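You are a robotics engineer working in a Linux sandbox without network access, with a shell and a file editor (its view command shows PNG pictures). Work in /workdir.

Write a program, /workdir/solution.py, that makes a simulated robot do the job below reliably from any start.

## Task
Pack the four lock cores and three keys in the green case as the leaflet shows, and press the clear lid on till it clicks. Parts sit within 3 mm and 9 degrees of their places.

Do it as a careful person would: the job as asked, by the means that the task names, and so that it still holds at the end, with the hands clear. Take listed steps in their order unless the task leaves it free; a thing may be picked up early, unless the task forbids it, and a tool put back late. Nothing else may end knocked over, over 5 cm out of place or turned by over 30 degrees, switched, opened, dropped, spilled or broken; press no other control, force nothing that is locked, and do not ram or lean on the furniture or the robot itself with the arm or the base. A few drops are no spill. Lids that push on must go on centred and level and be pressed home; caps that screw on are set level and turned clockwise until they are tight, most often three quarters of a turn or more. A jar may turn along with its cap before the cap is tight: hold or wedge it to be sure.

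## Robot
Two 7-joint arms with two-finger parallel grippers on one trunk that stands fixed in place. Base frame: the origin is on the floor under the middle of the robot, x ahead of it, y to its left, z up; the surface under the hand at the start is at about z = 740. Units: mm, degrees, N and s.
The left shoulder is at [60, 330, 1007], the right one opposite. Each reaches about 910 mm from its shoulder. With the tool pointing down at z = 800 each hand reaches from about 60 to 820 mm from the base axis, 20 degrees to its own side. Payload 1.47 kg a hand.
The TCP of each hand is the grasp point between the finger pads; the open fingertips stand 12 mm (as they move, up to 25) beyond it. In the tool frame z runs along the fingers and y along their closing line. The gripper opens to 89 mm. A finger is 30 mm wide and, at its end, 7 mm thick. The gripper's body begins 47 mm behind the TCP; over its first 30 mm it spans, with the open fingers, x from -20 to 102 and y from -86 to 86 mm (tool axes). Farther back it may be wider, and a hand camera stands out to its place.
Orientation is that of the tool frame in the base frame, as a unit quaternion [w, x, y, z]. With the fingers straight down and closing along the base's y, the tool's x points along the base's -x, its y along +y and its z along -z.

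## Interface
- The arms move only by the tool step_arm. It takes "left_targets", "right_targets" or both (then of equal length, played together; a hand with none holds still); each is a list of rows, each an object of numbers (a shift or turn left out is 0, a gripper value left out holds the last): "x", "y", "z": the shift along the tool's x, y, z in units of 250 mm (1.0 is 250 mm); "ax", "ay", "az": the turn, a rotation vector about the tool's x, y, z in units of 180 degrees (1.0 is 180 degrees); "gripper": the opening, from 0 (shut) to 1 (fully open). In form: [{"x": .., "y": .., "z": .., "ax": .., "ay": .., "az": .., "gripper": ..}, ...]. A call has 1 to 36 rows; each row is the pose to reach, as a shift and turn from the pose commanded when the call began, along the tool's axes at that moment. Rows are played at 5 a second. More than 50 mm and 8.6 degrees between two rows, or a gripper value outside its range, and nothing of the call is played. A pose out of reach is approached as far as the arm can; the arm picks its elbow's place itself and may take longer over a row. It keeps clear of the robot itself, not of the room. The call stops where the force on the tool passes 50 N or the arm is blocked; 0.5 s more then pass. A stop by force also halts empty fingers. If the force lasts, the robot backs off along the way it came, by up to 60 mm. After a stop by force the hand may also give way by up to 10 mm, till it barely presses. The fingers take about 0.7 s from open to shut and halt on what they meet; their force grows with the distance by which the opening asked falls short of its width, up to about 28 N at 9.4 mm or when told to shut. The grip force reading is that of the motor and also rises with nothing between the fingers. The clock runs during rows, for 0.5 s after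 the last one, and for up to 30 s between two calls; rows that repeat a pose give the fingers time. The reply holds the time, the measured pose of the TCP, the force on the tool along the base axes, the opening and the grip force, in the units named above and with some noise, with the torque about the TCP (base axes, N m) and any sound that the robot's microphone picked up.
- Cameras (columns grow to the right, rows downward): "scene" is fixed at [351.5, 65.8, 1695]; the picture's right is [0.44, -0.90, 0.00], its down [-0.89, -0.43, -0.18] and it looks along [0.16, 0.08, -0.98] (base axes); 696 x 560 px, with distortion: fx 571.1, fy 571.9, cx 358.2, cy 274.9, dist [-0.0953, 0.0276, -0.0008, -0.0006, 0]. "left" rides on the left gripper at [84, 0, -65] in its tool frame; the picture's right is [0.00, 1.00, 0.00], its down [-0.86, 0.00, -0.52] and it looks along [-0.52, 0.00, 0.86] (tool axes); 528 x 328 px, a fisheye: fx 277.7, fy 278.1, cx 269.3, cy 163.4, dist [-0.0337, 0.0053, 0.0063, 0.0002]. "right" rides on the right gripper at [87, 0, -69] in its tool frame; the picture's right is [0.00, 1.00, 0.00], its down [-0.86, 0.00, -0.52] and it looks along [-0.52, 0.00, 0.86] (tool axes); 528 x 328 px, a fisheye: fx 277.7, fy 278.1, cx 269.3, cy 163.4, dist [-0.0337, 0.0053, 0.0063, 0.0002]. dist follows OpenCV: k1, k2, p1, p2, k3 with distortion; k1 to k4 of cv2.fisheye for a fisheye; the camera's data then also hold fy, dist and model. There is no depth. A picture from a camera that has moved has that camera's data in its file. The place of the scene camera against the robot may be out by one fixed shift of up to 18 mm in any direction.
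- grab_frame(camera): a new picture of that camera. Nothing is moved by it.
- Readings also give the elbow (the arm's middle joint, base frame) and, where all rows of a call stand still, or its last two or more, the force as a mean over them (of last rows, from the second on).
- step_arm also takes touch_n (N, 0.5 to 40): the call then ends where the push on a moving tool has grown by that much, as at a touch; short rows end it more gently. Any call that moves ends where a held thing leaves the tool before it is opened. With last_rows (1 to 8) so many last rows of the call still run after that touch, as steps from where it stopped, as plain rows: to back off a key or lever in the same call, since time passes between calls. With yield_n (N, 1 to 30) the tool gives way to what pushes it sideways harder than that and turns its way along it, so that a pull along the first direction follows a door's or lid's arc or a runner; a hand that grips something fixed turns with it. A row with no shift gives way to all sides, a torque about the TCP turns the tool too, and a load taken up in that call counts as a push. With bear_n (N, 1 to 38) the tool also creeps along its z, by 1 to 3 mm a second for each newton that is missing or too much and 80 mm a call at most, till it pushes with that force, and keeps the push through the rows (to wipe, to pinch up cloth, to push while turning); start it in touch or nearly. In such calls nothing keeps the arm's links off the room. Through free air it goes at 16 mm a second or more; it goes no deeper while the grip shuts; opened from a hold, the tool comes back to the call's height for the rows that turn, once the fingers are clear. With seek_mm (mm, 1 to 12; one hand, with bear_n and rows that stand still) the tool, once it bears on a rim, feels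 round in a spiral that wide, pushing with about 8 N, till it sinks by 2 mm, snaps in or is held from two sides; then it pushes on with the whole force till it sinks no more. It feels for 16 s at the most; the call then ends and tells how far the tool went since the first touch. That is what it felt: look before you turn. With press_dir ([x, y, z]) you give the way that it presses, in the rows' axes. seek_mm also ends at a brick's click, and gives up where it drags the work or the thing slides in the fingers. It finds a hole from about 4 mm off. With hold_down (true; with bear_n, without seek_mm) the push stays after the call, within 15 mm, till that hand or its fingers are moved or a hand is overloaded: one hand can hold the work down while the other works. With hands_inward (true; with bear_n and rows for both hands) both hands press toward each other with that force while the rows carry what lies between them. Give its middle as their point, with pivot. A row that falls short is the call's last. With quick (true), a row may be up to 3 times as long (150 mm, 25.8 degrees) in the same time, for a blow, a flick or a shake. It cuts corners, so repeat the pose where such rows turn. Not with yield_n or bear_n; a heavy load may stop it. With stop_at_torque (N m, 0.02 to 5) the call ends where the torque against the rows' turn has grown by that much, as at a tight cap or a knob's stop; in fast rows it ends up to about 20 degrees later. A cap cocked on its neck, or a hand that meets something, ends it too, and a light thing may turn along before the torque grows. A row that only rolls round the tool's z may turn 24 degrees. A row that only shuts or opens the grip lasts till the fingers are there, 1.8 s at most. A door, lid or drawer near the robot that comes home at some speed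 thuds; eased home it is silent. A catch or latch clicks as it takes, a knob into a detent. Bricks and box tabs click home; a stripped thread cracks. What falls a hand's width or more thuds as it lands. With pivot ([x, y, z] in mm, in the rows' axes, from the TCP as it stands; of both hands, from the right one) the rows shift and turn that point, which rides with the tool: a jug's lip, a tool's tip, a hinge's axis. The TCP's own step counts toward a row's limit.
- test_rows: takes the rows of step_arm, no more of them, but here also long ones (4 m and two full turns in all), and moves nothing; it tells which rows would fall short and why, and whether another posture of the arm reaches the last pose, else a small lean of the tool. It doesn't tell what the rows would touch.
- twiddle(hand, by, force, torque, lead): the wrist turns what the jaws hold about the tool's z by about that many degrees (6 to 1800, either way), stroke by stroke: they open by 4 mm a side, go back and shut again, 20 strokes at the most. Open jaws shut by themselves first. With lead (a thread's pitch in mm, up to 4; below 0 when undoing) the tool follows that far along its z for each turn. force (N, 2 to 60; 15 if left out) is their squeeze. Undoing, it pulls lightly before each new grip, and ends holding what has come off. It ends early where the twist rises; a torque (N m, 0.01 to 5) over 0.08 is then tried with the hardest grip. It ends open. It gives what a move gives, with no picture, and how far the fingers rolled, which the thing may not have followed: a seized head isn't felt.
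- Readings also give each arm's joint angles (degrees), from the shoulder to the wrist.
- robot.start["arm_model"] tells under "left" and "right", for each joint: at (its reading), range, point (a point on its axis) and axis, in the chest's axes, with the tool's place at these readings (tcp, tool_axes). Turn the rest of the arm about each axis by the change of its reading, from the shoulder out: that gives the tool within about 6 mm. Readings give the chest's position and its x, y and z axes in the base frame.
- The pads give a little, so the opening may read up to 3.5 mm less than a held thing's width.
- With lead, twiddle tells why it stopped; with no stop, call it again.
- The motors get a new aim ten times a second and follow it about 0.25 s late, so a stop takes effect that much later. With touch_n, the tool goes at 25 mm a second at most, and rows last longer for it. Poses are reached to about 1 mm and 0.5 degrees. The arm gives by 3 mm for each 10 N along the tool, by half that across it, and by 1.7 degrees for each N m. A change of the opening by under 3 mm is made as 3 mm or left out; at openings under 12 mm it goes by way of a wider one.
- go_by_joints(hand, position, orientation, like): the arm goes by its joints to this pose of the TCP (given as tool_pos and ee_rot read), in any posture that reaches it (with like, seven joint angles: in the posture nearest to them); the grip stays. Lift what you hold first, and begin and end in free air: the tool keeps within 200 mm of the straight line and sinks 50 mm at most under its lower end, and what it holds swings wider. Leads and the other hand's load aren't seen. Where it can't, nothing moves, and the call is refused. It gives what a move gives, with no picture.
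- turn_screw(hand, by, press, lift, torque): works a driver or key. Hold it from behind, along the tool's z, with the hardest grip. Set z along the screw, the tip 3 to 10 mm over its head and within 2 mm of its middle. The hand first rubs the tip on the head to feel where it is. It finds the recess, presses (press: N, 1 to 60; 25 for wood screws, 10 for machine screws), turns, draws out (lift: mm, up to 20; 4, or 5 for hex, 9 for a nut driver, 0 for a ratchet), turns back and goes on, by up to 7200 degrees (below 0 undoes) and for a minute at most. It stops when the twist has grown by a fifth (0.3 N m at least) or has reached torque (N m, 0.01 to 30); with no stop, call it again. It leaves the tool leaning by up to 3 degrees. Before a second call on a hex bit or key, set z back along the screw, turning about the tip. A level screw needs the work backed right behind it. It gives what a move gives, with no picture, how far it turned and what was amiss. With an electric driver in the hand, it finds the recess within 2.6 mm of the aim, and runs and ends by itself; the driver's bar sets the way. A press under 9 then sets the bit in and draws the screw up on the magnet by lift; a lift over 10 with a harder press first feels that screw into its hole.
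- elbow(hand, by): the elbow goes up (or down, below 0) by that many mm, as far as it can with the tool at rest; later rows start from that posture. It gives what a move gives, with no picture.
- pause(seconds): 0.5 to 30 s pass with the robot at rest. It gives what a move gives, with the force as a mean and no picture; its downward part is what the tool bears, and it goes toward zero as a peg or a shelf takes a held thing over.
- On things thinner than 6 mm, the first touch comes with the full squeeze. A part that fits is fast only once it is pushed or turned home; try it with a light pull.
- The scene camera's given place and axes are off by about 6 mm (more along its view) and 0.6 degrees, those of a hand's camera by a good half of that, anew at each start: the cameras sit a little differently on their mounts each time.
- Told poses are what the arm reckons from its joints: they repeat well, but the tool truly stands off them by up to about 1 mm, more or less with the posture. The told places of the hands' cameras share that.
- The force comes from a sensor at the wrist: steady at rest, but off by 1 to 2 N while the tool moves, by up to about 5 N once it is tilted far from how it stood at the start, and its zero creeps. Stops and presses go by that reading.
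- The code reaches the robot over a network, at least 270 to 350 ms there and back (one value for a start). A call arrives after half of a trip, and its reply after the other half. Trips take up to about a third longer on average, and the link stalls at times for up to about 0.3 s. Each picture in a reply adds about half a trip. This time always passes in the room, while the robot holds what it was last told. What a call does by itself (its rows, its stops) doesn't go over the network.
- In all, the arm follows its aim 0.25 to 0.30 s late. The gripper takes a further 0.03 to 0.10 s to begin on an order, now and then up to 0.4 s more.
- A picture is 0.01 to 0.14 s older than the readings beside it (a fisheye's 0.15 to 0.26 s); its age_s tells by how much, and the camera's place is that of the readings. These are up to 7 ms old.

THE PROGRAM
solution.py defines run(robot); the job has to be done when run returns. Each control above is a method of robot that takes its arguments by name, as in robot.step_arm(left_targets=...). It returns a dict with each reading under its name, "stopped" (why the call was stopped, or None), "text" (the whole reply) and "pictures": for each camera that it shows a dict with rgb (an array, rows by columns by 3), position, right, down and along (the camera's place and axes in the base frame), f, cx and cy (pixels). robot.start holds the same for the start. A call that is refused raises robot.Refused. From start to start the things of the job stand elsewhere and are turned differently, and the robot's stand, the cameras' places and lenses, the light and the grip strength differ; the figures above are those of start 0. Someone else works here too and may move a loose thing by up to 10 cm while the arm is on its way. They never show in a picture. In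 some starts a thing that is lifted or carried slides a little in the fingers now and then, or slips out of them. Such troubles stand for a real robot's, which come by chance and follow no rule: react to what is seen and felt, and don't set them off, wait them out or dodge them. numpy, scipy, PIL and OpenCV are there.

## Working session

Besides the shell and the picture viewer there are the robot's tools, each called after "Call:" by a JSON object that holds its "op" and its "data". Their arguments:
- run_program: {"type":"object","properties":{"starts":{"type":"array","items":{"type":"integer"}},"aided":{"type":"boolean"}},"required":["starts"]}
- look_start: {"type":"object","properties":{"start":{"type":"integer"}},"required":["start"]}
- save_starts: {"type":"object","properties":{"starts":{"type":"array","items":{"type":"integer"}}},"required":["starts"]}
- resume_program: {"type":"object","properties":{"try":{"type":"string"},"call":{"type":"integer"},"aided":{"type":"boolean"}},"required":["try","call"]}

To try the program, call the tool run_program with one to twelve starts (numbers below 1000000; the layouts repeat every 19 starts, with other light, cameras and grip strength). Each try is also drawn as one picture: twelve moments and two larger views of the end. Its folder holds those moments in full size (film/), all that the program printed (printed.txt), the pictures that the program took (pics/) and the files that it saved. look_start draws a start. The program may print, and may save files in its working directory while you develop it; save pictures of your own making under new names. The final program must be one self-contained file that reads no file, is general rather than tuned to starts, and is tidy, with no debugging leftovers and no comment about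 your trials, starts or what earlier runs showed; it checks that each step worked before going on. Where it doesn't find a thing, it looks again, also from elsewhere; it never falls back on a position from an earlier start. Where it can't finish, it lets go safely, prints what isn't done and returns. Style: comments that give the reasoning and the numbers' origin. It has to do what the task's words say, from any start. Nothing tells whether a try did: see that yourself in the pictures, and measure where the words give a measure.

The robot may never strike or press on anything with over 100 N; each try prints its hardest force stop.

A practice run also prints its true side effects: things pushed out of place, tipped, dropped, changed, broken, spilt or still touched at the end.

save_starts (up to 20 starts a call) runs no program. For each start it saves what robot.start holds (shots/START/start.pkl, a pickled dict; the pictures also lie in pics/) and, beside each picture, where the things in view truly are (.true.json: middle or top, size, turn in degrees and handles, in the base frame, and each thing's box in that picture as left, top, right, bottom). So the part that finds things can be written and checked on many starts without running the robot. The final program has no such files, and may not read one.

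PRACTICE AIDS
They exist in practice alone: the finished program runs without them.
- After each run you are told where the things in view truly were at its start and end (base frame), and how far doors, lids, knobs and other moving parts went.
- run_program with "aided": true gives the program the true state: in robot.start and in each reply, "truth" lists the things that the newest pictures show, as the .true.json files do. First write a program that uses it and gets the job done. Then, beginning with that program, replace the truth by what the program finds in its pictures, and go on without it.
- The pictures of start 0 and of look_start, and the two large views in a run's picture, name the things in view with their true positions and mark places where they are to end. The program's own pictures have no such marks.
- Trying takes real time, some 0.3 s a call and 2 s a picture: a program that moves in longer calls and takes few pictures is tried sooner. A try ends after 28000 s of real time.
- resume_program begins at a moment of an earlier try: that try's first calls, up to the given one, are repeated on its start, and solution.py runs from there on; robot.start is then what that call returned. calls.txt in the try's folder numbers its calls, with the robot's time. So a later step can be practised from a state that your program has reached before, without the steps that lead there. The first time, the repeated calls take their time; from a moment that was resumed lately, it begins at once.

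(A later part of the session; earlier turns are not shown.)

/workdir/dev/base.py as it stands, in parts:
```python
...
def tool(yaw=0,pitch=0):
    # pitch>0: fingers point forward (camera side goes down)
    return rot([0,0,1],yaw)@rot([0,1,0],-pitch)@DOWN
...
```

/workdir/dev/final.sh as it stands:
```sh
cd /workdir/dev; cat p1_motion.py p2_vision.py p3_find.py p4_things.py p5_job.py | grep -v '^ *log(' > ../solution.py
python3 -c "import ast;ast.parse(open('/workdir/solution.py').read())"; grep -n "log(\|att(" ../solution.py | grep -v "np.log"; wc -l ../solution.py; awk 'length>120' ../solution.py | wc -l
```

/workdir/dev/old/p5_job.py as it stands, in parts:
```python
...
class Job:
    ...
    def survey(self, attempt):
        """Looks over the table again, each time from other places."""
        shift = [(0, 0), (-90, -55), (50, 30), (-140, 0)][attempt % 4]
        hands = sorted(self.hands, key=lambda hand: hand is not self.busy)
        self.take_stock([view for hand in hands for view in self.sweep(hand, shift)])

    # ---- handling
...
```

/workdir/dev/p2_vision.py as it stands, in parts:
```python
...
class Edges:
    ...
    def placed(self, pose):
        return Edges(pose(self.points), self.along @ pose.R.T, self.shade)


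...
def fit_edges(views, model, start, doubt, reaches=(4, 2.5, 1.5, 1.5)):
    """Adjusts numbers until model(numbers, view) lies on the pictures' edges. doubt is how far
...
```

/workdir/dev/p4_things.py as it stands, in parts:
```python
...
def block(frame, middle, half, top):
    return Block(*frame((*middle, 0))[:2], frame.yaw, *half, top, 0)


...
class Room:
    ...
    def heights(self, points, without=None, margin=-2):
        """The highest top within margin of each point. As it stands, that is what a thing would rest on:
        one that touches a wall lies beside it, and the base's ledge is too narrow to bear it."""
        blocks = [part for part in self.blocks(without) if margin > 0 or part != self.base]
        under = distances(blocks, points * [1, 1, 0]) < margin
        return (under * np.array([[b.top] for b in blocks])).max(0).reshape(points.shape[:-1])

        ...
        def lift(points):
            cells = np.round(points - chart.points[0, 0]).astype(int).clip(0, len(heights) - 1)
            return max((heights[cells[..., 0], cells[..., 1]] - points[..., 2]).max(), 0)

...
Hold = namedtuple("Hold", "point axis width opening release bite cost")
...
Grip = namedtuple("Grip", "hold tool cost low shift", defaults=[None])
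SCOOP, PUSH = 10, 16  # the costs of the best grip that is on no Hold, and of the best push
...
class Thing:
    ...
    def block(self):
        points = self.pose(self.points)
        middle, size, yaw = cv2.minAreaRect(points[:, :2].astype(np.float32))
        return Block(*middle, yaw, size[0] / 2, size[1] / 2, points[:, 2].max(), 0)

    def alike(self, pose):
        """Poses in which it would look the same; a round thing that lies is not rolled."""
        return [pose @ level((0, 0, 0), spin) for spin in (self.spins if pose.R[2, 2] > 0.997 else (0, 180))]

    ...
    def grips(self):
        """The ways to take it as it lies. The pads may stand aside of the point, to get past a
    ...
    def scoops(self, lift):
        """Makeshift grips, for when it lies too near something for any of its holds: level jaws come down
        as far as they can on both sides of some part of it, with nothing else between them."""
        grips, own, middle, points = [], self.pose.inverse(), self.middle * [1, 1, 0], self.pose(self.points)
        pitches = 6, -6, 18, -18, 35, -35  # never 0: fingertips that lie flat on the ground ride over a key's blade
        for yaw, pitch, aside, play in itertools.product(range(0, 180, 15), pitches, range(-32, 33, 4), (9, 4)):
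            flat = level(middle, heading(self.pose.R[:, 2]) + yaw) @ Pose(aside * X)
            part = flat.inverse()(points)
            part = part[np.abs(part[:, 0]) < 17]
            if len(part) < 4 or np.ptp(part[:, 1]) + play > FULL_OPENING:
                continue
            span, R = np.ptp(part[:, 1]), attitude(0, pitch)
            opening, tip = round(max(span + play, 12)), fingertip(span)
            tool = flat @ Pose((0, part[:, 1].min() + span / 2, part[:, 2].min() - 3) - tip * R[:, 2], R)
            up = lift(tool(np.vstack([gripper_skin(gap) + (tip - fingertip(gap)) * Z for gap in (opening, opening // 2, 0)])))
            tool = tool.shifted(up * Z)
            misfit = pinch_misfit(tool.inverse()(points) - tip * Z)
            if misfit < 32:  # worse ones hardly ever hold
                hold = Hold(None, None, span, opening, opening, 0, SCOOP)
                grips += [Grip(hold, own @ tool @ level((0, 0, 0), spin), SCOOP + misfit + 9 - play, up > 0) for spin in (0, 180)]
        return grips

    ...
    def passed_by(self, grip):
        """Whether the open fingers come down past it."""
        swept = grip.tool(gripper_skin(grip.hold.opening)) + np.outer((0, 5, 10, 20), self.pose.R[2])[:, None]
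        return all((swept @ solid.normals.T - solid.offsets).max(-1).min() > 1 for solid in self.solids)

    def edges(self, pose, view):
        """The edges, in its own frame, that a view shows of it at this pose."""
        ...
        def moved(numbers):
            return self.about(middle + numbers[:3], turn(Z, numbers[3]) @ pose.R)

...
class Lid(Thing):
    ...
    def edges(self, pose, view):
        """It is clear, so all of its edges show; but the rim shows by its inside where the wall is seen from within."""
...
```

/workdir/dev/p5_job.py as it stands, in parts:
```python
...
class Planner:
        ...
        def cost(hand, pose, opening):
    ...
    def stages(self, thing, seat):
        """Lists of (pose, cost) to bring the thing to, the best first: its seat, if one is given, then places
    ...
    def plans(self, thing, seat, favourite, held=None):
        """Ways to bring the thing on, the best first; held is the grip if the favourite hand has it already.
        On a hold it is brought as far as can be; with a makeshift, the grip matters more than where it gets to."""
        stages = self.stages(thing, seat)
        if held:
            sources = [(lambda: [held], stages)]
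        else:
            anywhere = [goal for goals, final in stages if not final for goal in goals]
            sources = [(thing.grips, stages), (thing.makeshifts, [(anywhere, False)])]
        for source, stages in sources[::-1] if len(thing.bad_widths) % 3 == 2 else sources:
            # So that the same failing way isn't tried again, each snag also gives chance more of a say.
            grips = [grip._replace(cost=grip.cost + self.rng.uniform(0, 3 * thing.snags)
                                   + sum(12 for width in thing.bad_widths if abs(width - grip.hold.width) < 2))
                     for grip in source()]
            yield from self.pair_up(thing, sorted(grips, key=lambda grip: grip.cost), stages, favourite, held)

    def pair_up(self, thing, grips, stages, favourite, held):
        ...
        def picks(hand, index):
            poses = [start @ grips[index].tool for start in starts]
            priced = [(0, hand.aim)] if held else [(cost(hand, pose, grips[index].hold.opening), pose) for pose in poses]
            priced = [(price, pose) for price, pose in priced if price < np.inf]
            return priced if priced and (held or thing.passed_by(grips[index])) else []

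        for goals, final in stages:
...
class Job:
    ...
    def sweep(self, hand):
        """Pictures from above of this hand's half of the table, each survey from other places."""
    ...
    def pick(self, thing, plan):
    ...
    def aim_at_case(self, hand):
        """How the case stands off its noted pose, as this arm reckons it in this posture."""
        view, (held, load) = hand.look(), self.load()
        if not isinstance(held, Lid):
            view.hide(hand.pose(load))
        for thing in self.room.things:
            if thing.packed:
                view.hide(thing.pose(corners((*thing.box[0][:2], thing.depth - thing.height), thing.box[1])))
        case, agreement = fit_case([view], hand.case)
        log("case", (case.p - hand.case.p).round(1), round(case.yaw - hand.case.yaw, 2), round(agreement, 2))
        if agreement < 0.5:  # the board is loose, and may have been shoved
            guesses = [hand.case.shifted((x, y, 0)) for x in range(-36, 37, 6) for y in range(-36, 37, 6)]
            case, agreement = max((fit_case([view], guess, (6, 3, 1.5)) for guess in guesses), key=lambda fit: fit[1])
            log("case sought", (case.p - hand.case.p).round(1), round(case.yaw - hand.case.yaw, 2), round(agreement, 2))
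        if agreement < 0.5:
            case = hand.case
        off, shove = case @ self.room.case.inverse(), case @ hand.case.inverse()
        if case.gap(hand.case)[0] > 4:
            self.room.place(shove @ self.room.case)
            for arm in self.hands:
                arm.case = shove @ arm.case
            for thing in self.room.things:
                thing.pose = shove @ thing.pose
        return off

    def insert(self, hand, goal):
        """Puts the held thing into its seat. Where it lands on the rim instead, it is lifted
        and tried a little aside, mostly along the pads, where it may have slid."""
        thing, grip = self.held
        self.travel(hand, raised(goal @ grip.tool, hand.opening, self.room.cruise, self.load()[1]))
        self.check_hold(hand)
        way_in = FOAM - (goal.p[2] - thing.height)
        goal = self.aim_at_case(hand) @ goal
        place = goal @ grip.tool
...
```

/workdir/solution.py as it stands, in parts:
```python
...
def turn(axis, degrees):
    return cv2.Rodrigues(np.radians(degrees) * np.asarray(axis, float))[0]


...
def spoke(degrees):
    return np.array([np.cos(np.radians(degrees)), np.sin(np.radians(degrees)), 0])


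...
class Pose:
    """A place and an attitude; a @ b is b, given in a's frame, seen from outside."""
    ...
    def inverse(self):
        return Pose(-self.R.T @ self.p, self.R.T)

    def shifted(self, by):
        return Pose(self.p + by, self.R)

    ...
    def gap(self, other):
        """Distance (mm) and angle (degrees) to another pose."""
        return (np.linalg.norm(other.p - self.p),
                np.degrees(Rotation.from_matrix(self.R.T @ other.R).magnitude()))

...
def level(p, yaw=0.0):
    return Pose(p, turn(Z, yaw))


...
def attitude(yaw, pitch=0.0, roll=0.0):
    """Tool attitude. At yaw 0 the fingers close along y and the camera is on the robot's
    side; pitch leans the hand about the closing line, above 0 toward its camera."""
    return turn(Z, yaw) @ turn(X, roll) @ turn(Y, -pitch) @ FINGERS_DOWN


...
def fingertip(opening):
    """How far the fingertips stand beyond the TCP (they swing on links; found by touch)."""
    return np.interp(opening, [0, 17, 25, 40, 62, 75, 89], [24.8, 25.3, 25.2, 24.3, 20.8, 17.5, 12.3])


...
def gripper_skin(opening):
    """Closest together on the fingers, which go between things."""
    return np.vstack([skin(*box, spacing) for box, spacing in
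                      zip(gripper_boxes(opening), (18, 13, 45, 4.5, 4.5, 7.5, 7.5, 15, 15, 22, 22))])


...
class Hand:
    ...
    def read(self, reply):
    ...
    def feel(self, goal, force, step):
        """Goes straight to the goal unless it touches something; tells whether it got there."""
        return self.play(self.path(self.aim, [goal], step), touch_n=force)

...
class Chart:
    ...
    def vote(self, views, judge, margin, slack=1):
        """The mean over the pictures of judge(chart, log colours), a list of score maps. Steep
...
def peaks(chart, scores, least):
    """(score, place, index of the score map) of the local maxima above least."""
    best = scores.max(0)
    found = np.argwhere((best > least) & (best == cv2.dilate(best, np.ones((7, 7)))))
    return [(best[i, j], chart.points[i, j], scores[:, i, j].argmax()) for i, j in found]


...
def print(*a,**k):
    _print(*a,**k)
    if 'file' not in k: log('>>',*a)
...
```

```bash
cd /workdir/dev; python3 - <<'E'
s=open('p5_job.py').read()
a=s.index("        if agreement < 0.5:  # the board is loose")
b=s.index("    def insert(self, hand, goal):")
s=s[:a]+'''        # With much of it hidden, a fit far from the noted pose is more likely a false one.
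        return (case if agreement > 0.5 and case.gap(hand.case)[0] < 5 else hand.case) @ self.room.case.inverse()

'''+s[b:]
open('p5_job.py','w').write(s)
E
sed -n 236,246p p5_job.py; sed -n 245,264p p4_things.py; sh final.sh; awk 'length>120 {print FILENAME": "FNR": "length": "$0}' ../solution.py; python3 -m pyflakes ../solution.py; cat rec.py
```

```text
        yaw = 90 * hand.sign
        for distance, reach in ((170, 60), (220, 110)):
            spots = [spot_case(view, self.room.case, reach)
                     for view in self.look_at(hand, self.room.case.p, attitude(yaw, -25), distance)]
            if not spots or spots[0] is None:
                continue
            self.room.place(spots[0])
            views = []
            for like in (attitude(yaw, -20), attitude(yaw, 10), attitude(180, -10), attitude(-yaw)):
                views += self.look_at(hand, self.room.case.p, like, distance / 2)
            result = calibrate(views, self.room.case)
                    cost = PUSH + 30 * crowding + abs(aside) / 2 + ahead / 5 + steps[-1, 0, 0] / 30 + 60 / length
                    grips += [Grip(hold, own @ tool @ level((0, 0, 0), spin), cost, first > max(up - 1, 0), steps[-1, 0])
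                              for spin in (0, 180)]
        return grips

    def passed_by(self, grip):
        """Whether the open fingers come down past it."""
        swept = grip.tool(gripper_skin(grip.hold.opening)) + np.outer((0, 5, 10, 20), self.pose.R[2])[:, None]
        return all((swept @ solid.normals.T - solid.offsets).max(-1).min() > 1 for solid in self.solids)

    def edges(self, pose, view):
        """The edges, in its own frame, that a view shows of it at this pose."""
        shown, eye = [], pose.inverse()(view.camera.p)
        for solid in self.solids:
            shown.append(solid.seen_from(eye))
            for other in self.solids:
                if other is not solid:
                    shown[-1] = shown[-1][~other.hides(shown[-1].points, eye)]
        edges = sum(shown[1:], shown[0])
        sunk = self.room.heights(pose.p[None], self)[0] - pose.p[2] - 1 if pose.R[2, 2] > 0.997 else -self.height - 1
1745 ../solution.py
25
../solution.py: 342: 127:             self.maps[slack] = np.array([np.where(self.free, 100 * strength + 0.5, -1).astype(np.int8) for strength in spread])
../solution.py: 355: 134:     change = [np.sqrt(((first * np.float32(s[0]) + second * np.float32(s[1])) ** 2).mean(-1)) for s in map(spoke, range(90, 270, 15))]
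../solution.py: 384: 121:     ring = np.array(middle, float) + [(sx * half[0], sy * half[1], 0) for sx, sy in ((1, -1), (1, 1), (-1, 1), (-1, -1))]
../solution.py: 519: 127:     around = np.array([[(a, 0, 0), (-a, 0, 0), (0, b, 0), (0, -b, 0)] for a, b in [(10, 10)] * 4 + [(4, 7)] * 3 + [(3.5, 14)]])
../solution.py: 701: 121:         self.jig = [block(case, (0, y), (38.5, 12), 755.5) for y in (40, -40)] + [block(case, (0, 0), (17, 71.5), 755.5)]
../solution.py: 745: 132:         others = self.stands + self.neighbours + [t.block() for t in self.things if t.packed or (isinstance(t, Lid) and not t.lost)]
../solution.py: 786: 124:     return [turn(Z, yaw) @ turn(Y, tilt) @ turn(Z, spin) for tilt in tilts for spin in spins for yaw in range(0, 360, step)]
../solution.py: 847: 127:             height = max(point[2] - self.room.heights(point + np.outer((1, -1), hold.width / 2 * axis), self).max(), 1.4) - 0.5
../solution.py: 879: 126:             up = lift(tool(np.vstack([gripper_skin(gap) + (tip - fingertip(gap)) * Z for gap in (opening, opening // 2, 0)])))
../solution.py: 884: 130:                 grips += [Grip(hold, own @ tool @ level((0, 0, 0), spin), SCOOP + misfit + 9 - play, up > 0) for spin in (0, 180)]
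../solution.py: 890: 122:         hold, passable = Hold(None, None, 0, 0, 0, 0, PUSH), np.maximum(points[:, 2] + 2, self.room.heights(points, self))
../solution.py: 891: 123:         around = self.pose(self.holds[0].point) + [radius * spoke(a) for radius in (10, 18, 26) for a in range(0, 360, 20)]
../solution.py: 909: 121:                     grips += [Grip(hold, own @ tool @ level((0, 0, 0), spin), cost, first > max(up - 1, 0), steps[-1, 0])
../solution.py: 979: 123:         numbers, _ = fit_edges(views, lambda n, view: edges[view].placed(moved(n)), np.zeros(4), (2, 2, 1, 2), (3, 2, 1.5))
../solution.py: 1007: 130:                 signs += [(score, Pose(point)) for score, point, _ in peaks(faces, bare * faces.vote(views, face_score, 6), 0.55)]
../solution.py: 1027: 121:         self.name, self.half, self.brass = *(("brass key", (1.45, 10.8)) if brass else ("black key", (2.5, 10.8))), brass
../solution.py: 1063: 139:              + [Hold(np.array([0, y, z]), X, 58.8, 76, 72, 10, 3) for y in (0, 25, -25, 52, -52) for z in (-11, -36) if (y, z) != (0, -11)]
../solution.py: 1064: 128:              + [Hold(z * Z, turn(Y, roll) @ X, 58.8, 88, 84, 10, 4) for z in (-14, -33) for roll in (12, -12, 20, -20, 28, -28)]
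../solution.py: 1201: 129:             stages.append(([(pose.shifted(short * Z), short / 3) for short in thing.shorts for pose in thing.alike(seat)], True))
../solution.py: 1206: 121:             stages.append(([(alike, extra) for pose, extra in zip(poses, extras) for alike in thing.alike(pose)], False))
../solution.py: 1232: 121:             priced = [(0, hand.aim)] if held else [(cost(hand, pose, grips[index].hold.opening), pose) for pose in poses]
../solution.py: 1257: 124:         for R in [hand.aim.R] + [attitude(yaw + spin, pitch) for spin in range(0, 360, 30) for pitch in range(-30, 31, 10)]:
../solution.py: 1420: 121:         return [view for hand in sorted(self.hands, key=lambda hand: hand is not self.busy) for view in self.sweep(hand)]
../solution.py: 1507: 122:             if hand.feel(plan.pick.shifted(3 * Z), 4, 5) and not hand.feel(plan.pick.shifted(-(3 + swing) * Z), 2.5, 0.7):
../solution.py: 1653: 121:         return [seat for seat in seats if all(other.pose.gap(seat)[0] > 8 for other in self.room.things if other.packed)]


# ---- development wrapper: records every call
import pickle as _pk, time as _tm, traceback as _tb
_cur=[None]
def att(p):
    y,l=split(p.R); return (int(round(y)),int(round(np.degrees(np.linalg.norm(l)))),int(round(np.degrees(np.arcsin(-p.R[2,0])))))
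def log(*a):
    r=_cur[0]; f=open('log.txt','a'); print('[%d|%d]'%(len(r.log)-1,r.clock),*[str(x).replace('np.float64','') for x in a],file=f); f.close()
_print=print
def print(*a,**k):
    _print(*a,**k)
    if 'file' not in k: log('>>',*a)
class _Rec:
    def __init__(s,r): s._r=r; s.start=r.start; s.Refused=r.Refused; s.log=[('start',{},s._strip(r.start))]; s.tag=None; s.clock=0
    def _strip(s,d):
        d=dict(d); d['pictures']={c:{k:v for k,v in p.items() if k!='rgb'} for c,p in d.get('pictures',{}).items()}; return d
    def __getattr__(s,n):
        f=getattr(s._r,n)
        def g(**k):
            try: d=f(**k)
            except s.Refused as e:
                s.log.append((n,k,{'refused':str(e),'pictures':{}})); log('REFUSED',n,e); raise
            e=s._strip(d); e['tag']=_tb.extract_stack(limit=6)[::-1][1:]; e['tag']=[x.name for x in e['tag']]; s.log.append((n,k,e)); s.clock=d.get('clock',s.clock)
            if d.get('stopped') and 'as much as was asked' not in str(d['stopped']) or d.get('heard'): log('**',n,d.get('stopped'),d.get('heard'))
            return d
        return g
_run=run
def run(robot):
    r=_Rec(robot); _cur[0]=r; t=_tm.time(); c=_tm.process_time()
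    try: _run(r)
    except Exception: log(_tb.format_exc()); raise
    finally: log('real',int(_tm.time()-t),'cpu',int(_tm.process_time()-c)); _pk.dump(r.log,open('log.pkl','wb'))
python3.13: No module named pyflakes
```

```bash
cd /workdir/dev; for f in p2_vision p3_find p4_things p5_job; do cp $f.py old/${f}_c9.py; done; python3 - <<'E'
import re
R=[
("p2_vision.py","""            self.maps[slack] = np.array([np.where(self.free, 100 * strength + 0.5, -1).astype(np.int8) for strength in spread])
""","""            self.maps[slack] = np.array([np.where(self.free, 100 * part + 0.5, -1).astype(np.int8) for part in spread])
"""),
("p2_vision.py","""    change = [np.sqrt(((first * np.float32(s[0]) + second * np.float32(s[1])) ** 2).mean(-1)) for s in map(spoke, range(90, 270, 15))]
""","""    change = [np.sqrt(((first * np.float32(s[0]) + second * np.float32(s[1])) ** 2).mean(-1))
              for s in map(spoke, range(90, 270, 15))]
"""),
("p2_vision.py","""    ring = np.array(middle, float) + [(sx * half[0], sy * half[1], 0) for sx, sy in ((1, -1), (1, 1), (-1, 1), (-1, -1))]
""","""    ring = np.array(middle, float) + [(a * half[0], b * half[1], 0) for a, b in ((1, -1), (1, 1), (-1, 1), (-1, -1))]
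"""),
("p2_vision.py","""    around = np.array([[(a, 0, 0), (-a, 0, 0), (0, b, 0), (0, -b, 0)] for a, b in [(10, 10)] * 4 + [(4, 7)] * 3 + [(3.5, 14)]])
""","""    around = np.array([[(a, 0, 0), (-a, 0, 0), (0, b, 0), (0, -b, 0)]
                       for a, b in [(10, 10)] * 4 + [(4, 7)] * 3 + [(3.5, 14)]])
"""),
("p4_things.py","""        self.jig = [block(case, (0, y), (38.5, 12), 755.5) for y in (40, -40)] + [block(case, (0, 0), (17, 71.5), 755.5)]
""","""        self.jig = [block(case, (0, y), (38.5, 12), 755.5) for y in (40, -40)]
        self.jig.append(block(case, (0, 0), (17, 71.5), 755.5))
"""),
("p4_things.py","""        others = self.stands + self.neighbours + [t.block() for t in self.things if t.packed or (isinstance(t, Lid) and not t.lost)]
""","""        others = self.stands + self.neighbours
        others += [thing.block() for thing in self.things if thing.packed or (isinstance(thing, Lid) and not thing.lost)]
""".replace("others += [thing.block() for thing in self.things if thing.packed or (isinstance(thing, Lid) and not thing.lost)]","others += [thing.block() for thing in self.things\n                   if thing.packed or (isinstance(thing, Lid) and not thing.lost)]")),
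("p4_things.py","""    return [turn(Z, yaw) @ turn(Y, tilt) @ turn(Z, spin) for tilt in tilts for spin in spins for yaw in range(0, 360, step)]
""","""    return [turn(Z, yaw) @ turn(Y, tilt) @ turn(Z, spin)
            for tilt in tilts for spin in spins for yaw in range(0, 360, step)]
"""),
("p4_things.py","""            height = max(point[2] - self.room.heights(point + np.outer((1, -1), hold.width / 2 * axis), self).max(), 1.4) - 0.5
""","""            ground = self.room.heights(point + np.outer((1, -1), hold.width / 2 * axis), self).max()
            height = max(point[2] - ground, 1.4) - 0.5
"""),
("p4_things.py","""            up = lift(tool(np.vstack([gripper_skin(gap) + (tip - fingertip(gap)) * Z for gap in (opening, opening // 2, 0)])))
""","""            shutting = [gripper_skin(gap) + (tip - fingertip(gap)) * Z for gap in (opening, opening // 2, 0)]
            up = lift(tool(np.vstack(shutting)))
"""),
("p4_things.py","""                hold = Hold(None, None, span, opening, opening, 0, SCOOP)
                grips += [Grip(hold, own @ tool @ level((0, 0, 0), spin), SCOOP + misfit + 9 - play, up > 0) for spin in (0, 180)]
""","""                hold, cost = Hold(None, None, span, opening, opening, 0, SCOOP), SCOOP + misfit + 9 - play
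                grips += [Grip(hold, own @ tool @ level((0, 0, 0), spin), cost, up > 0) for spin in (0, 180)]
"""),
("p4_things.py","""        hold, passable = Hold(None, None, 0, 0, 0, 0, PUSH), np.maximum(points[:, 2] + 2, self.room.heights(points, self))
        around = self.pose(self.holds[0].point) + [radius * spoke(a) for radius in (10, 18, 26) for a in range(0, 360, 20)]
""","""        hold = Hold(None, None, 0, 0, 0, 0, PUSH)
        passable = np.maximum(points[:, 2] + 2, self.room.heights(points, self))
        around = self.pose(self.holds[0].point) + [r * spoke(a) for r in (10, 18, 26) for a in range(0, 360, 20)]
"""),
("p4_things.py","""                    grips += [Grip(hold, own @ tool @ level((0, 0, 0), spin), cost, first > max(up - 1, 0), steps[-1, 0])
                              for spin in (0, 180)]
""","""                    grips += [Grip(hold, own @ tool @ level((0, 0, 0), spin), cost, first > max(up - 1, 0),
                                   steps[-1, 0]) for spin in (0, 180)]
"""),
("p4_things.py","""        numbers, _ = fit_edges(views, lambda n, view: edges[view].placed(moved(n)), np.zeros(4), (2, 2, 1, 2), (3, 2, 1.5))
""","""        numbers, _ = fit_edges(views, lambda n, view: edges[view].placed(moved(n)), np.zeros(4),
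                               doubt=(2, 2, 1, 2), reaches=(3, 2, 1.5))
"""),
("p4_things.py","""                signs += [(score, Pose(point)) for score, point, _ in peaks(faces, bare * faces.vote(views, face_score, 6), 0.55)]
""","""                scores = faces.vote(views, face_score, 6)
                signs += [(score, Pose(point)) for score, point, _ in peaks(faces, bare * scores, 0.55)]
"""),
("p4_things.py","""        self.name, self.half, self.brass = *(("brass key", (1.45, 10.8)) if brass else ("black key", (2.5, 10.8))), brass
""","""        self.brass = brass
        self.name, self.half = ("brass key", (1.45, 10.8)) if brass else ("black key", (2.5, 10.8))
"""),
("p4_things.py","""             + [Hold(np.array([0, y, z]), X, 58.8, 76, 72, 10, 3) for y in (0, 25, -25, 52, -52) for z in (-11, -36) if (y, z) != (0, -11)]
             + [Hold(z * Z, turn(Y, roll) @ X, 58.8, 88, 84, 10, 4) for z in (-14, -33) for roll in (12, -12, 20, -20, 28, -28)]
""","""             + [Hold(np.array([0, y, z]), X, 58.8, 76, 72, 10, 3)
                for y in (0, 25, -25, 52, -52) for z in (-11, -36) if (y, z) != (0, -11)]
             + [Hold(z * Z, turn(Y, roll) @ X, 58.8, 88, 84, 10, 4)
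                for z in (-14, -33) for roll in (12, -12, 20, -20, 28, -28)]
"""),
("p5_job.py","""            stages.append(([(pose.shifted(short * Z), short / 3) for short in thing.shorts for pose in thing.alike(seat)], True))
""","""            goals = [(pose.shifted(short * Z), short / 3) for short in thing.shorts for pose in thing.alike(seat)]
            stages.append((goals, True))
"""),
("p5_job.py","""            stages.append(([(alike, extra) for pose, extra in zip(poses, extras) for alike in thing.alike(pose)], False))
""","""            goals = [(alike, extra) for pose, extra in zip(poses, extras) for alike in thing.alike(pose)]
            stages.append((goals, False))
"""),
("p5_job.py","""            poses = [start @ grips[index].tool for start in starts]
            priced = [(0, hand.aim)] if held else [(cost(hand, pose, grips[index].hold.opening), pose) for pose in poses]
            priced = [(price, pose) for price, pose in priced if price < np.inf]
            return priced if priced and (held or thing.passed_by(grips[index])) else []
""","""            if held:
                return [(0, hand.aim)]
            poses = [start @ grips[index].tool for start in starts]
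            priced = [(cost(hand, pose, grips[index].hold.opening), pose) for pose in poses]
            priced = [(price, pose) for price, pose in priced if price < np.inf]
            return priced if priced and thing.passed_by(grips[index]) else []
"""),
("p5_job.py","""        for R in [hand.aim.R] + [attitude(yaw + spin, pitch) for spin in range(0, 360, 30) for pitch in range(-30, 31, 10)]:
""","""        others = [attitude(yaw + spin, pitch) for spin in range(0, 360, 30) for pitch in range(-30, 31, 10)]
        for R in [hand.aim.R] + others:
"""),
("p5_job.py","""        return [view for hand in sorted(self.hands, key=lambda hand: hand is not self.busy) for view in self.sweep(hand)]
""","""        hands = sorted(self.hands, key=lambda hand: hand is not self.busy)
        return [view for hand in hands for view in self.sweep(hand)]
"""),
("p5_job.py","""            if hand.feel(plan.pick.shifted(3 * Z), 4, 5) and not hand.feel(plan.pick.shifted(-(3 + swing) * Z), 2.5, 0.7):
""","""            near, deep = plan.pick.shifted(3 * Z), plan.pick.shifted(-(3 + swing) * Z)
            if hand.feel(near, 4, 5) and not hand.feel(deep, 2.5, 0.7):
"""),
("p5_job.py","""        return [seat for seat in seats if all(other.pose.gap(seat)[0] > 8 for other in self.room.things if other.packed)]
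""","""        packed = [other for other in self.room.things if other.packed]
        return [seat for seat in seats if all(other.pose.gap(seat)[0] > 8 for other in packed)]
"""),
]
for f,a,b in R:
    s=open(f).read()
    assert s.count(a)==1,(f,a)
    open(f,'w').write(s.replace(a,b))
E
sh final.sh; python3 - <<'E'
import ast,re
s=open('/workdir/solution.py').read(); t=ast.parse(s)
names=set()
for n in ast.walk(t):
    if isinstance(n,(ast.FunctionDef,ast.ClassDef)): names.add(n.name)
    if isinstance(n,ast.Name) and isinstance(n.ctx,ast.Store): names.add(n.id)
    if isinstance(n,ast.Attribute) and isinstance(n.ctx,ast.Store): names.add(n.attr)
    if isinstance(n,ast.arg): names.add(n.arg)
print([n for n in names if len(re.findall(r'\b'+n+r'\b',s))<2])
E
grep -n "#" ../solution.py | grep -i -E "run|trial|tried|start |earlier|test" 
```

```text
1767 ../solution.py
0
['__matmul__', '__getitem__', '__call__', '__add__']
1235:            # So that the same failing way isn't tried again, each snag also gives chance more of a say.
```

Call:
{"op": "run_program", "data": {"starts": [200,201,202,203,204,205]}}

```text
start 200: the program ran to its end; ended at 656 s after 416 calls; force stops 0; side effects: none; picture: runs/026_start200/film.png
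truly, at the start (base frame, mm): matched core middle [738.0, 207.0, 753.0], turned 93.0 degrees; matched core middle [570.0, -228.0, 762.0], turned 32.0 degrees; matched core middle [583.0, -86.0, 762.0], turned 157.0 degrees; matched core middle [655.0, 178.0, 753.0], turned -3.0 degrees; black-headed key middle [614.0, -190.0, 773.0], turned -90.0 degrees; black-headed key middle [614.0, -245.0, 773.0], turned -90.0 degrees; fitting key middle [674.0, -217.0, 773.0], turned -90.0 degrees; case lid middle [748.0, -18.0, 772.0], turned 52.0 degrees; core case middle [640.0, -80.0, 762.0], turned -90.0 degrees; core set kit board middle [690.0, -80.0, 751.0], turned -90.0 degrees
truly, at the end (base frame, mm): matched core middle [629.0, -38.0, 774.0], turned 64.0 degrees; matched core middle [629.0, -122.0, 774.0], turned 34.0 degrees; matched core middle [629.0, -94.0, 774.0], turned 77.0 degrees; matched core middle [629.0, -66.0, 774.0], turned -12.0 degrees; black-headed key middle [655.0, -41.0, 779.0], turned -90.0 degrees; black-headed key middle [655.0, -80.0, 779.0], turned -90.0 degrees; fitting key middle [656.0, -118.0, 779.0], turned -90.0 degrees; case lid middle [641.0, -80.0, 785.0], turned 90.0 degrees; green crew t-shirt middle [694.0, 459.0, 797.0], its own corners (two of the hem, then the upper outer ends) [[602.0, 495.0, 746.0], [641.0, 465.0, 745.0], [586.0, 370.0, 754.0], [605.0, 430.0, 745.0]], the middle of its top edge [732.0, 454.0, 841.0], 11% lying open; shirt basket middle [690.0, 460.0, 762.0], turned 90.0 degrees; folded green t-shirt middle [724.0, -594.0, 769.0], turned -89.0 degrees; folded green t-shirt middle [741.0, -589.0, 749.0], turned -91.0 degrees; core case middle [641.0, -80.0, 762.0], turned -90.0 degrees
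The cores and keys are packed and the lid has clicked.

start 201: the program ran to its end; ended at 618 s after 393 calls; force stops 0; side effects: none; picture: runs/026_start201/film.png
truly, at the start (base frame, mm): matched core middle [528.0, 113.0, 762.0], turned -117.0 degrees; matched core middle [551.0, -284.0, 762.0], turned -168.0 degrees; matched core middle [519.0, 208.0, 753.0], turned -28.0 degrees; matched core middle [528.0, 26.0, 762.0], turned 95.0 degrees; black-headed key middle [564.0, -190.0, 773.0], turned -90.0 degrees; black-headed key middle [564.0, -245.0, 773.0], turned -90.0 degrees; fitting key middle [624.0, -217.0, 773.0], turned -90.0 degrees; case lid middle [731.0, 10.0, 772.0], turned 46.0 degrees; core case middle [590.0, -80.0, 762.0], turned -90.0 degrees; core set kit board middle [640.0, -80.0, 751.0], turned -90.0 degrees
truly, at the end (base frame, mm): matched core middle [579.0, -66.0, 774.0], turned -129.0 degrees; matched core middle [579.0, -122.0, 774.0], turned -146.0 degrees; matched core middle [579.0, -38.0, 774.0], turned -42.0 degrees; matched core middle [579.0, -94.0, 774.0], turned 144.0 degrees; black-headed key middle [605.0, -43.0, 779.0], turned -90.0 degrees; black-headed key middle [605.0, -80.0, 779.0], turned -90.0 degrees; fitting key middle [605.0, -117.0, 779.0], turned -90.0 degrees; case lid middle [591.0, -80.0, 785.0], turned 90.0 degrees; green crew t-shirt middle [644.0, 459.0, 797.0], its own corners (two of the hem, then the upper outer ends) [[552.0, 495.0, 746.0], [591.0, 465.0, 745.0], [536.0, 370.0, 754.0], [555.0, 430.0, 745.0]], the middle of its top edge [682.0, 454.0, 841.0], 11% lying open; shirt basket middle [640.0, 460.0, 762.0], turned 90.0 degrees; folded green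 t-shirt middle [674.0, -594.0, 769.0], turned -89.0 degrees; folded green t-shirt middle [691.0, -589.0, 749.0], turned -91.0 degrees; core case middle [591.0, -80.0, 762.0], turned -90.0 degrees; core set kit board middle [640.0, -80.0, 751.0], turned -90.0 degrees
The cores and keys are packed and the lid has clicked.

start 202: the program ran to its end; ended at 774 s after 472 calls; force stops 0; side effects: none; picture: runs/026_start202/film.png
truly, at the start (base frame, mm): matched core middle [492.0, 81.0, 762.0], turned 93.0 degrees; matched core middle [468.0, -123.0, 762.0], turned 123.0 degrees; matched core middle [549.0, 161.0, 762.0], turned 103.0 degrees; matched core middle [496.0, 235.0, 753.0], turned -146.0 degrees; black-headed key middle [514.0, -140.0, 773.0], turned -90.0 degrees; black-headed key middle [514.0, -195.0, 773.0], turned -90.0 degrees; fitting key middle [574.0, -167.0, 773.0], turned -90.0 degrees; case lid middle [689.0, 23.0, 772.0], turned 75.0 degrees; core case middle [540.0, -30.0, 762.0], turned -90.0 degrees; core set kit board middle [590.0, -30.0, 751.0], turned -90.0 degrees
truly, at the end (base frame, mm): matched core middle [528.0, -44.0, 774.0], turned 150.0 degrees; matched core middle [529.0, -71.0, 774.0], turned 124.0 degrees; matched core middle [529.0, -16.0, 774.0], turned 42.0 degrees; matched core middle [529.0, 12.0, 774.0], turned 153.0 degrees; black-headed key middle [555.0, 8.0, 779.0], turned -90.0 degrees; black-headed key middle [555.0, -29.0, 779.0], turned -90.0 degrees; fitting key middle [557.0, -68.0, 779.0], turned -90.0 degrees; case lid middle [541.0, -29.0, 785.0], turned 90.0 degrees; green crew t-shirt middle [594.0, 509.0, 797.0], its own corners (two of the hem, then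 the upper outer ends) [[502.0, 545.0, 746.0], [541.0, 515.0, 745.0], [486.0, 420.0, 754.0], [505.0, 480.0, 745.0]], the middle of its top edge [632.0, 504.0, 841.0], 11% lying open; folded green t-shirt middle [624.0, -544.0, 769.0], turned -89.0 degrees; shirt basket middle [590.0, 510.0, 762.0], turned 90.0 degrees; folded green t-shirt middle [641.0, -539.0, 749.0], turned -91.0 degrees
the lock core seems to have been moved; trying again
The cores and keys are packed and the lid has clicked.

start 203: the program ran to its end; ended at 764 s after 440 calls; force stops 0; side effects: none; picture: runs/026_start203/film.png
truly, at the start (base frame, mm): matched core middle [600.0, 213.0, 753.0], turned -46.0 degrees; matched core middle [624.0, 126.0, 762.0], turned -43.0 degrees; matched core middle [616.0, 163.0, 762.0], turned 80.0 degrees; matched core middle [748.0, 271.0, 747.0], turned -175.0 degrees; black-headed key middle [664.0, -90.0, 773.0], turned -90.0 degrees; black-headed key middle [664.0, -145.0, 773.0], turned -90.0 degrees; fitting key middle [724.0, -117.0, 773.0], turned -90.0 degrees; case lid middle [824.0, 135.0, 772.0], turned 168.0 degrees; core case middle [690.0, 20.0, 762.0], turned -90.0 degrees
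truly, at the end (base frame, mm): matched core middle [678.0, 62.0, 774.0], turned -62.0 degrees; matched core middle [678.0, 6.0, 774.0], turned -56.0 degrees; matched core middle [678.0, 34.0, 774.0], turned 61.0 degrees; matched core middle [678.0, -22.0, 774.0], turned 141.0 degrees; black-headed key middle [704.0, 58.0, 779.0], turned -90.0 degrees; black-headed key middle [704.0, 20.0, 779.0], turned -90.0 degrees; fitting key middle [706.0, -17.0, 779.0], turned -90.0 degrees; case lid middle [690.0, 20.0, 785.0], turned 90.0 degrees; folded green t-shirt middle [774.0, -494.0, 769.0], turned -89.0 degrees; folded green t-shirt middle [791.0, -489.0, 749.0], turned -91.0 degrees; shirt basket middle [740.0, 560.0, 762.0], turned 90.0 degrees
The cores and keys are packed and the lid has clicked.

start 204: the program ran to its end; ended at 1279 s after 779 calls; force stops 0; side effects: none; picture: runs/026_start204/film.png
truly, at the start (base frame, mm): matched core middle [466.0, 143.0, 762.0], turned 16.0 degrees; matched core middle [464.0, 223.0, 753.0], turned 73.0 degrees; matched core middle [533.0, 180.0, 762.0], turned -56.0 degrees; matched core middle [475.0, 51.0, 762.0], turned -102.0 degrees; black-headed key middle [514.0, -140.0, 773.0], turned -90.0 degrees; black-headed key middle [514.0, -195.0, 773.0], turned -90.0 degrees; fitting key middle [574.0, -167.0, 773.0], turned -90.0 degrees; case lid middle [661.0, 107.0, 772.0], turned 105.0 degrees; core case middle [540.0, -30.0, 762.0], turned -90.0 degrees; core set kit board middle [590.0, -30.0, 751.0], turned -90.0 degrees; green crew t-shirt middle [594.0, 509.0, 797.0], its own corners (two of the hem, then the upper outer ends) [[502.0, 545.0, 746.0], [541.0, 515.0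, 745.0], [486.0, 420.0, 754.0], [505.0, 480.0, 745.0]], the middle of its top edge [632.0, 504.0, 841.0], 11% lying open; shirt basket middle [590.0, 510.0, 762.0], turned 90.0 degrees
truly, at the end (base frame, mm): matched core middle [527.0, -44.0, 774.0], turned 0.0 degrees; matched core middle [528.0, 11.0, 774.0], turned 54.0 degrees; matched core middle [528.0, -16.0, 774.0], turned -75.0 degrees; matched core middle [528.0, -72.0, 774.0], turned -102.0 degrees; black-headed key middle [556.0, 7.0, 779.0], turned -90.0 degrees; black-headed key middle [553.0, -31.0, 779.0], turned -90.0 degrees; fitting key middle [555.0, -69.0, 779.0], turned -90.0 degrees; case lid middle [539.0, -30.0, 785.0], turned 90.0 degrees; green crew t-shirt middle [594.0, 509.0, 797.0], its own corners (two of the hem, then the upper outer ends) [[502.0, 545.0, 746.0], [541.0, 515.0, 745.0], [486.0, 420.0, 754.0], [505.0, 480.0, 745.0]], the middle of its top edge [632.0, 504.0, 841.0], 11% lying open; folded green t-shirt middle [624.0, -544.0, 769.0], turned -89.0 degrees; shirt basket middle [590.0, 510.0, 762.0], turned 90.0 degrees; folded green t-shirt middle [641.0, -539.0, 749.0], turned -91.0 degrees
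the left arm was stopped on its way (stopped in row 4 (left hand): the held thing left the tool; the commanded pose is now the measured one); trying again
the black key seems to have been moved; trying again
the right arm was stopped on its way (stopped in row 4 (right hand): the held thing left the tool; the commanded pose is now the measured one); trying again
the right arm was stopped on its way (stopped in row 4 (right hand): the held thing left the tool; the commanded pose is now the measured one); trying again
the lid seems to have been moved; trying again
The cores and keys are packed and the lid has clicked.

start 205: the program ran to its end; ended at 1213 s after 743 calls; force stops 0; side effects: none; picture: runs/026_start205/film.png
truly, at the start (base frame, mm): matched core middle [550.0, 202.0, 753.0], turned 37.0 degrees; matched core middle [519.0, 129.0, 762.0], turned -151.0 degrees; matched core middle [461.0, -56.0, 762.0], turned 97.0 degrees; matched core middle [449.0, -270.0, 753.0], turned 149.0 degrees; black-headed key middle [514.0, -190.0, 773.0], turned -90.0 degrees; black-headed key middle [514.0, -245.0, 773.0], turned -90.0 degrees; fitting key middle [574.0, -217.0, 773.0], turned -90.0 degrees; case lid middle [673.0, -8.0, 772.0], turned -29.0 degrees; core case middle [540.0, -80.0, 762.0], turned -90.0 degrees; core set kit board middle [590.0, -80.0, 751.0], turned -90.0 degrees
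truly, at the end (base frame, mm): matched core middle [528.0, -37.0, 774.0], turned 7.0 degrees; matched core middle [529.0, -66.0, 774.0], turned -78.0 degrees; matched core middle [528.0, -94.0, 774.0], turned 102.0 degrees; matched core middle [529.0, -122.0, 774.0], turned 174.0 degrees; black-headed key middle [557.0, -42.0, 779.0], turned -90.0 degrees; black-headed key middle [555.0, -80.0, 779.0], turned -90.0 degrees; fitting key middle [555.0, -117.0, 779.0], turned -90.0 degrees; case lid middle [541.0, -79.0, 785.0], turned -90.0 degrees; green crew t-shirt middle [594.0, 459.0, 797.0], its own corners (two of the hem, then the upper outer ends) [[502.0, 495.0, 746.0], [541.0, 465.0, 745.0], [486.0, 370.0, 754.0], [505.0, 430.0, 745.0]], the middle of its top edge [632.0, 454.0, 841.0], 11% lying open; shirt basket middle [590.0, 460.0, 762.0], turned 90.0 degrees; folded green t-shirt middle [624.0, -594.0, 769.0], turned -89.0 degrees; folded green t-shirt middle [641.0, -589.0, 749.0], turned -91.0 degrees; core case middle [541.0, -79.0, 762.0], turned -90.0 degrees; core set kit board middle [590.0, -80.0, 751.0], turned -90.0 degrees
the lock core seems to have been moved; trying again
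the left arm was stopped on its way (stopped in row 10 (left hand): the held thing left the tool; the commanded pose is now the measured one); trying again
the right arm was stopped on its way (stopped in row 4 (right hand): the held thing left the tool; the commanded pose is now the measured one); trying again
the left arm was stopped on its way (stopped in row 5 (left hand): the held thing left the tool; the commanded pose is now the measured one); trying again
The cores and keys are packed and the lid has clicked.
```

```bash
cd /workdir; ls runs | tail -8; ls runs/026_start204 runs/026_start204/film; md5sum solution.py; cp solution.py dev/old/solution_final1.py
```

```text
025_start145
025_start148
026_start200
026_start201
026_start202
026_start203
026_start204
026_start205
runs/026_start204:
calls.txt
film
film.png
pics
printed.txt
solution.py

runs/026_start204/film:
00_0s.png
01_29s.png
02_71s.png
03_134s.png
04_194s.png
05_280s.png
06_433s.png
07_615s.png
08_818s.png
09_960s.png
10_1122s.png
11_1279s.png
d2df82ce20a0cffc34e6bbe79ce1b195  solution.py
```

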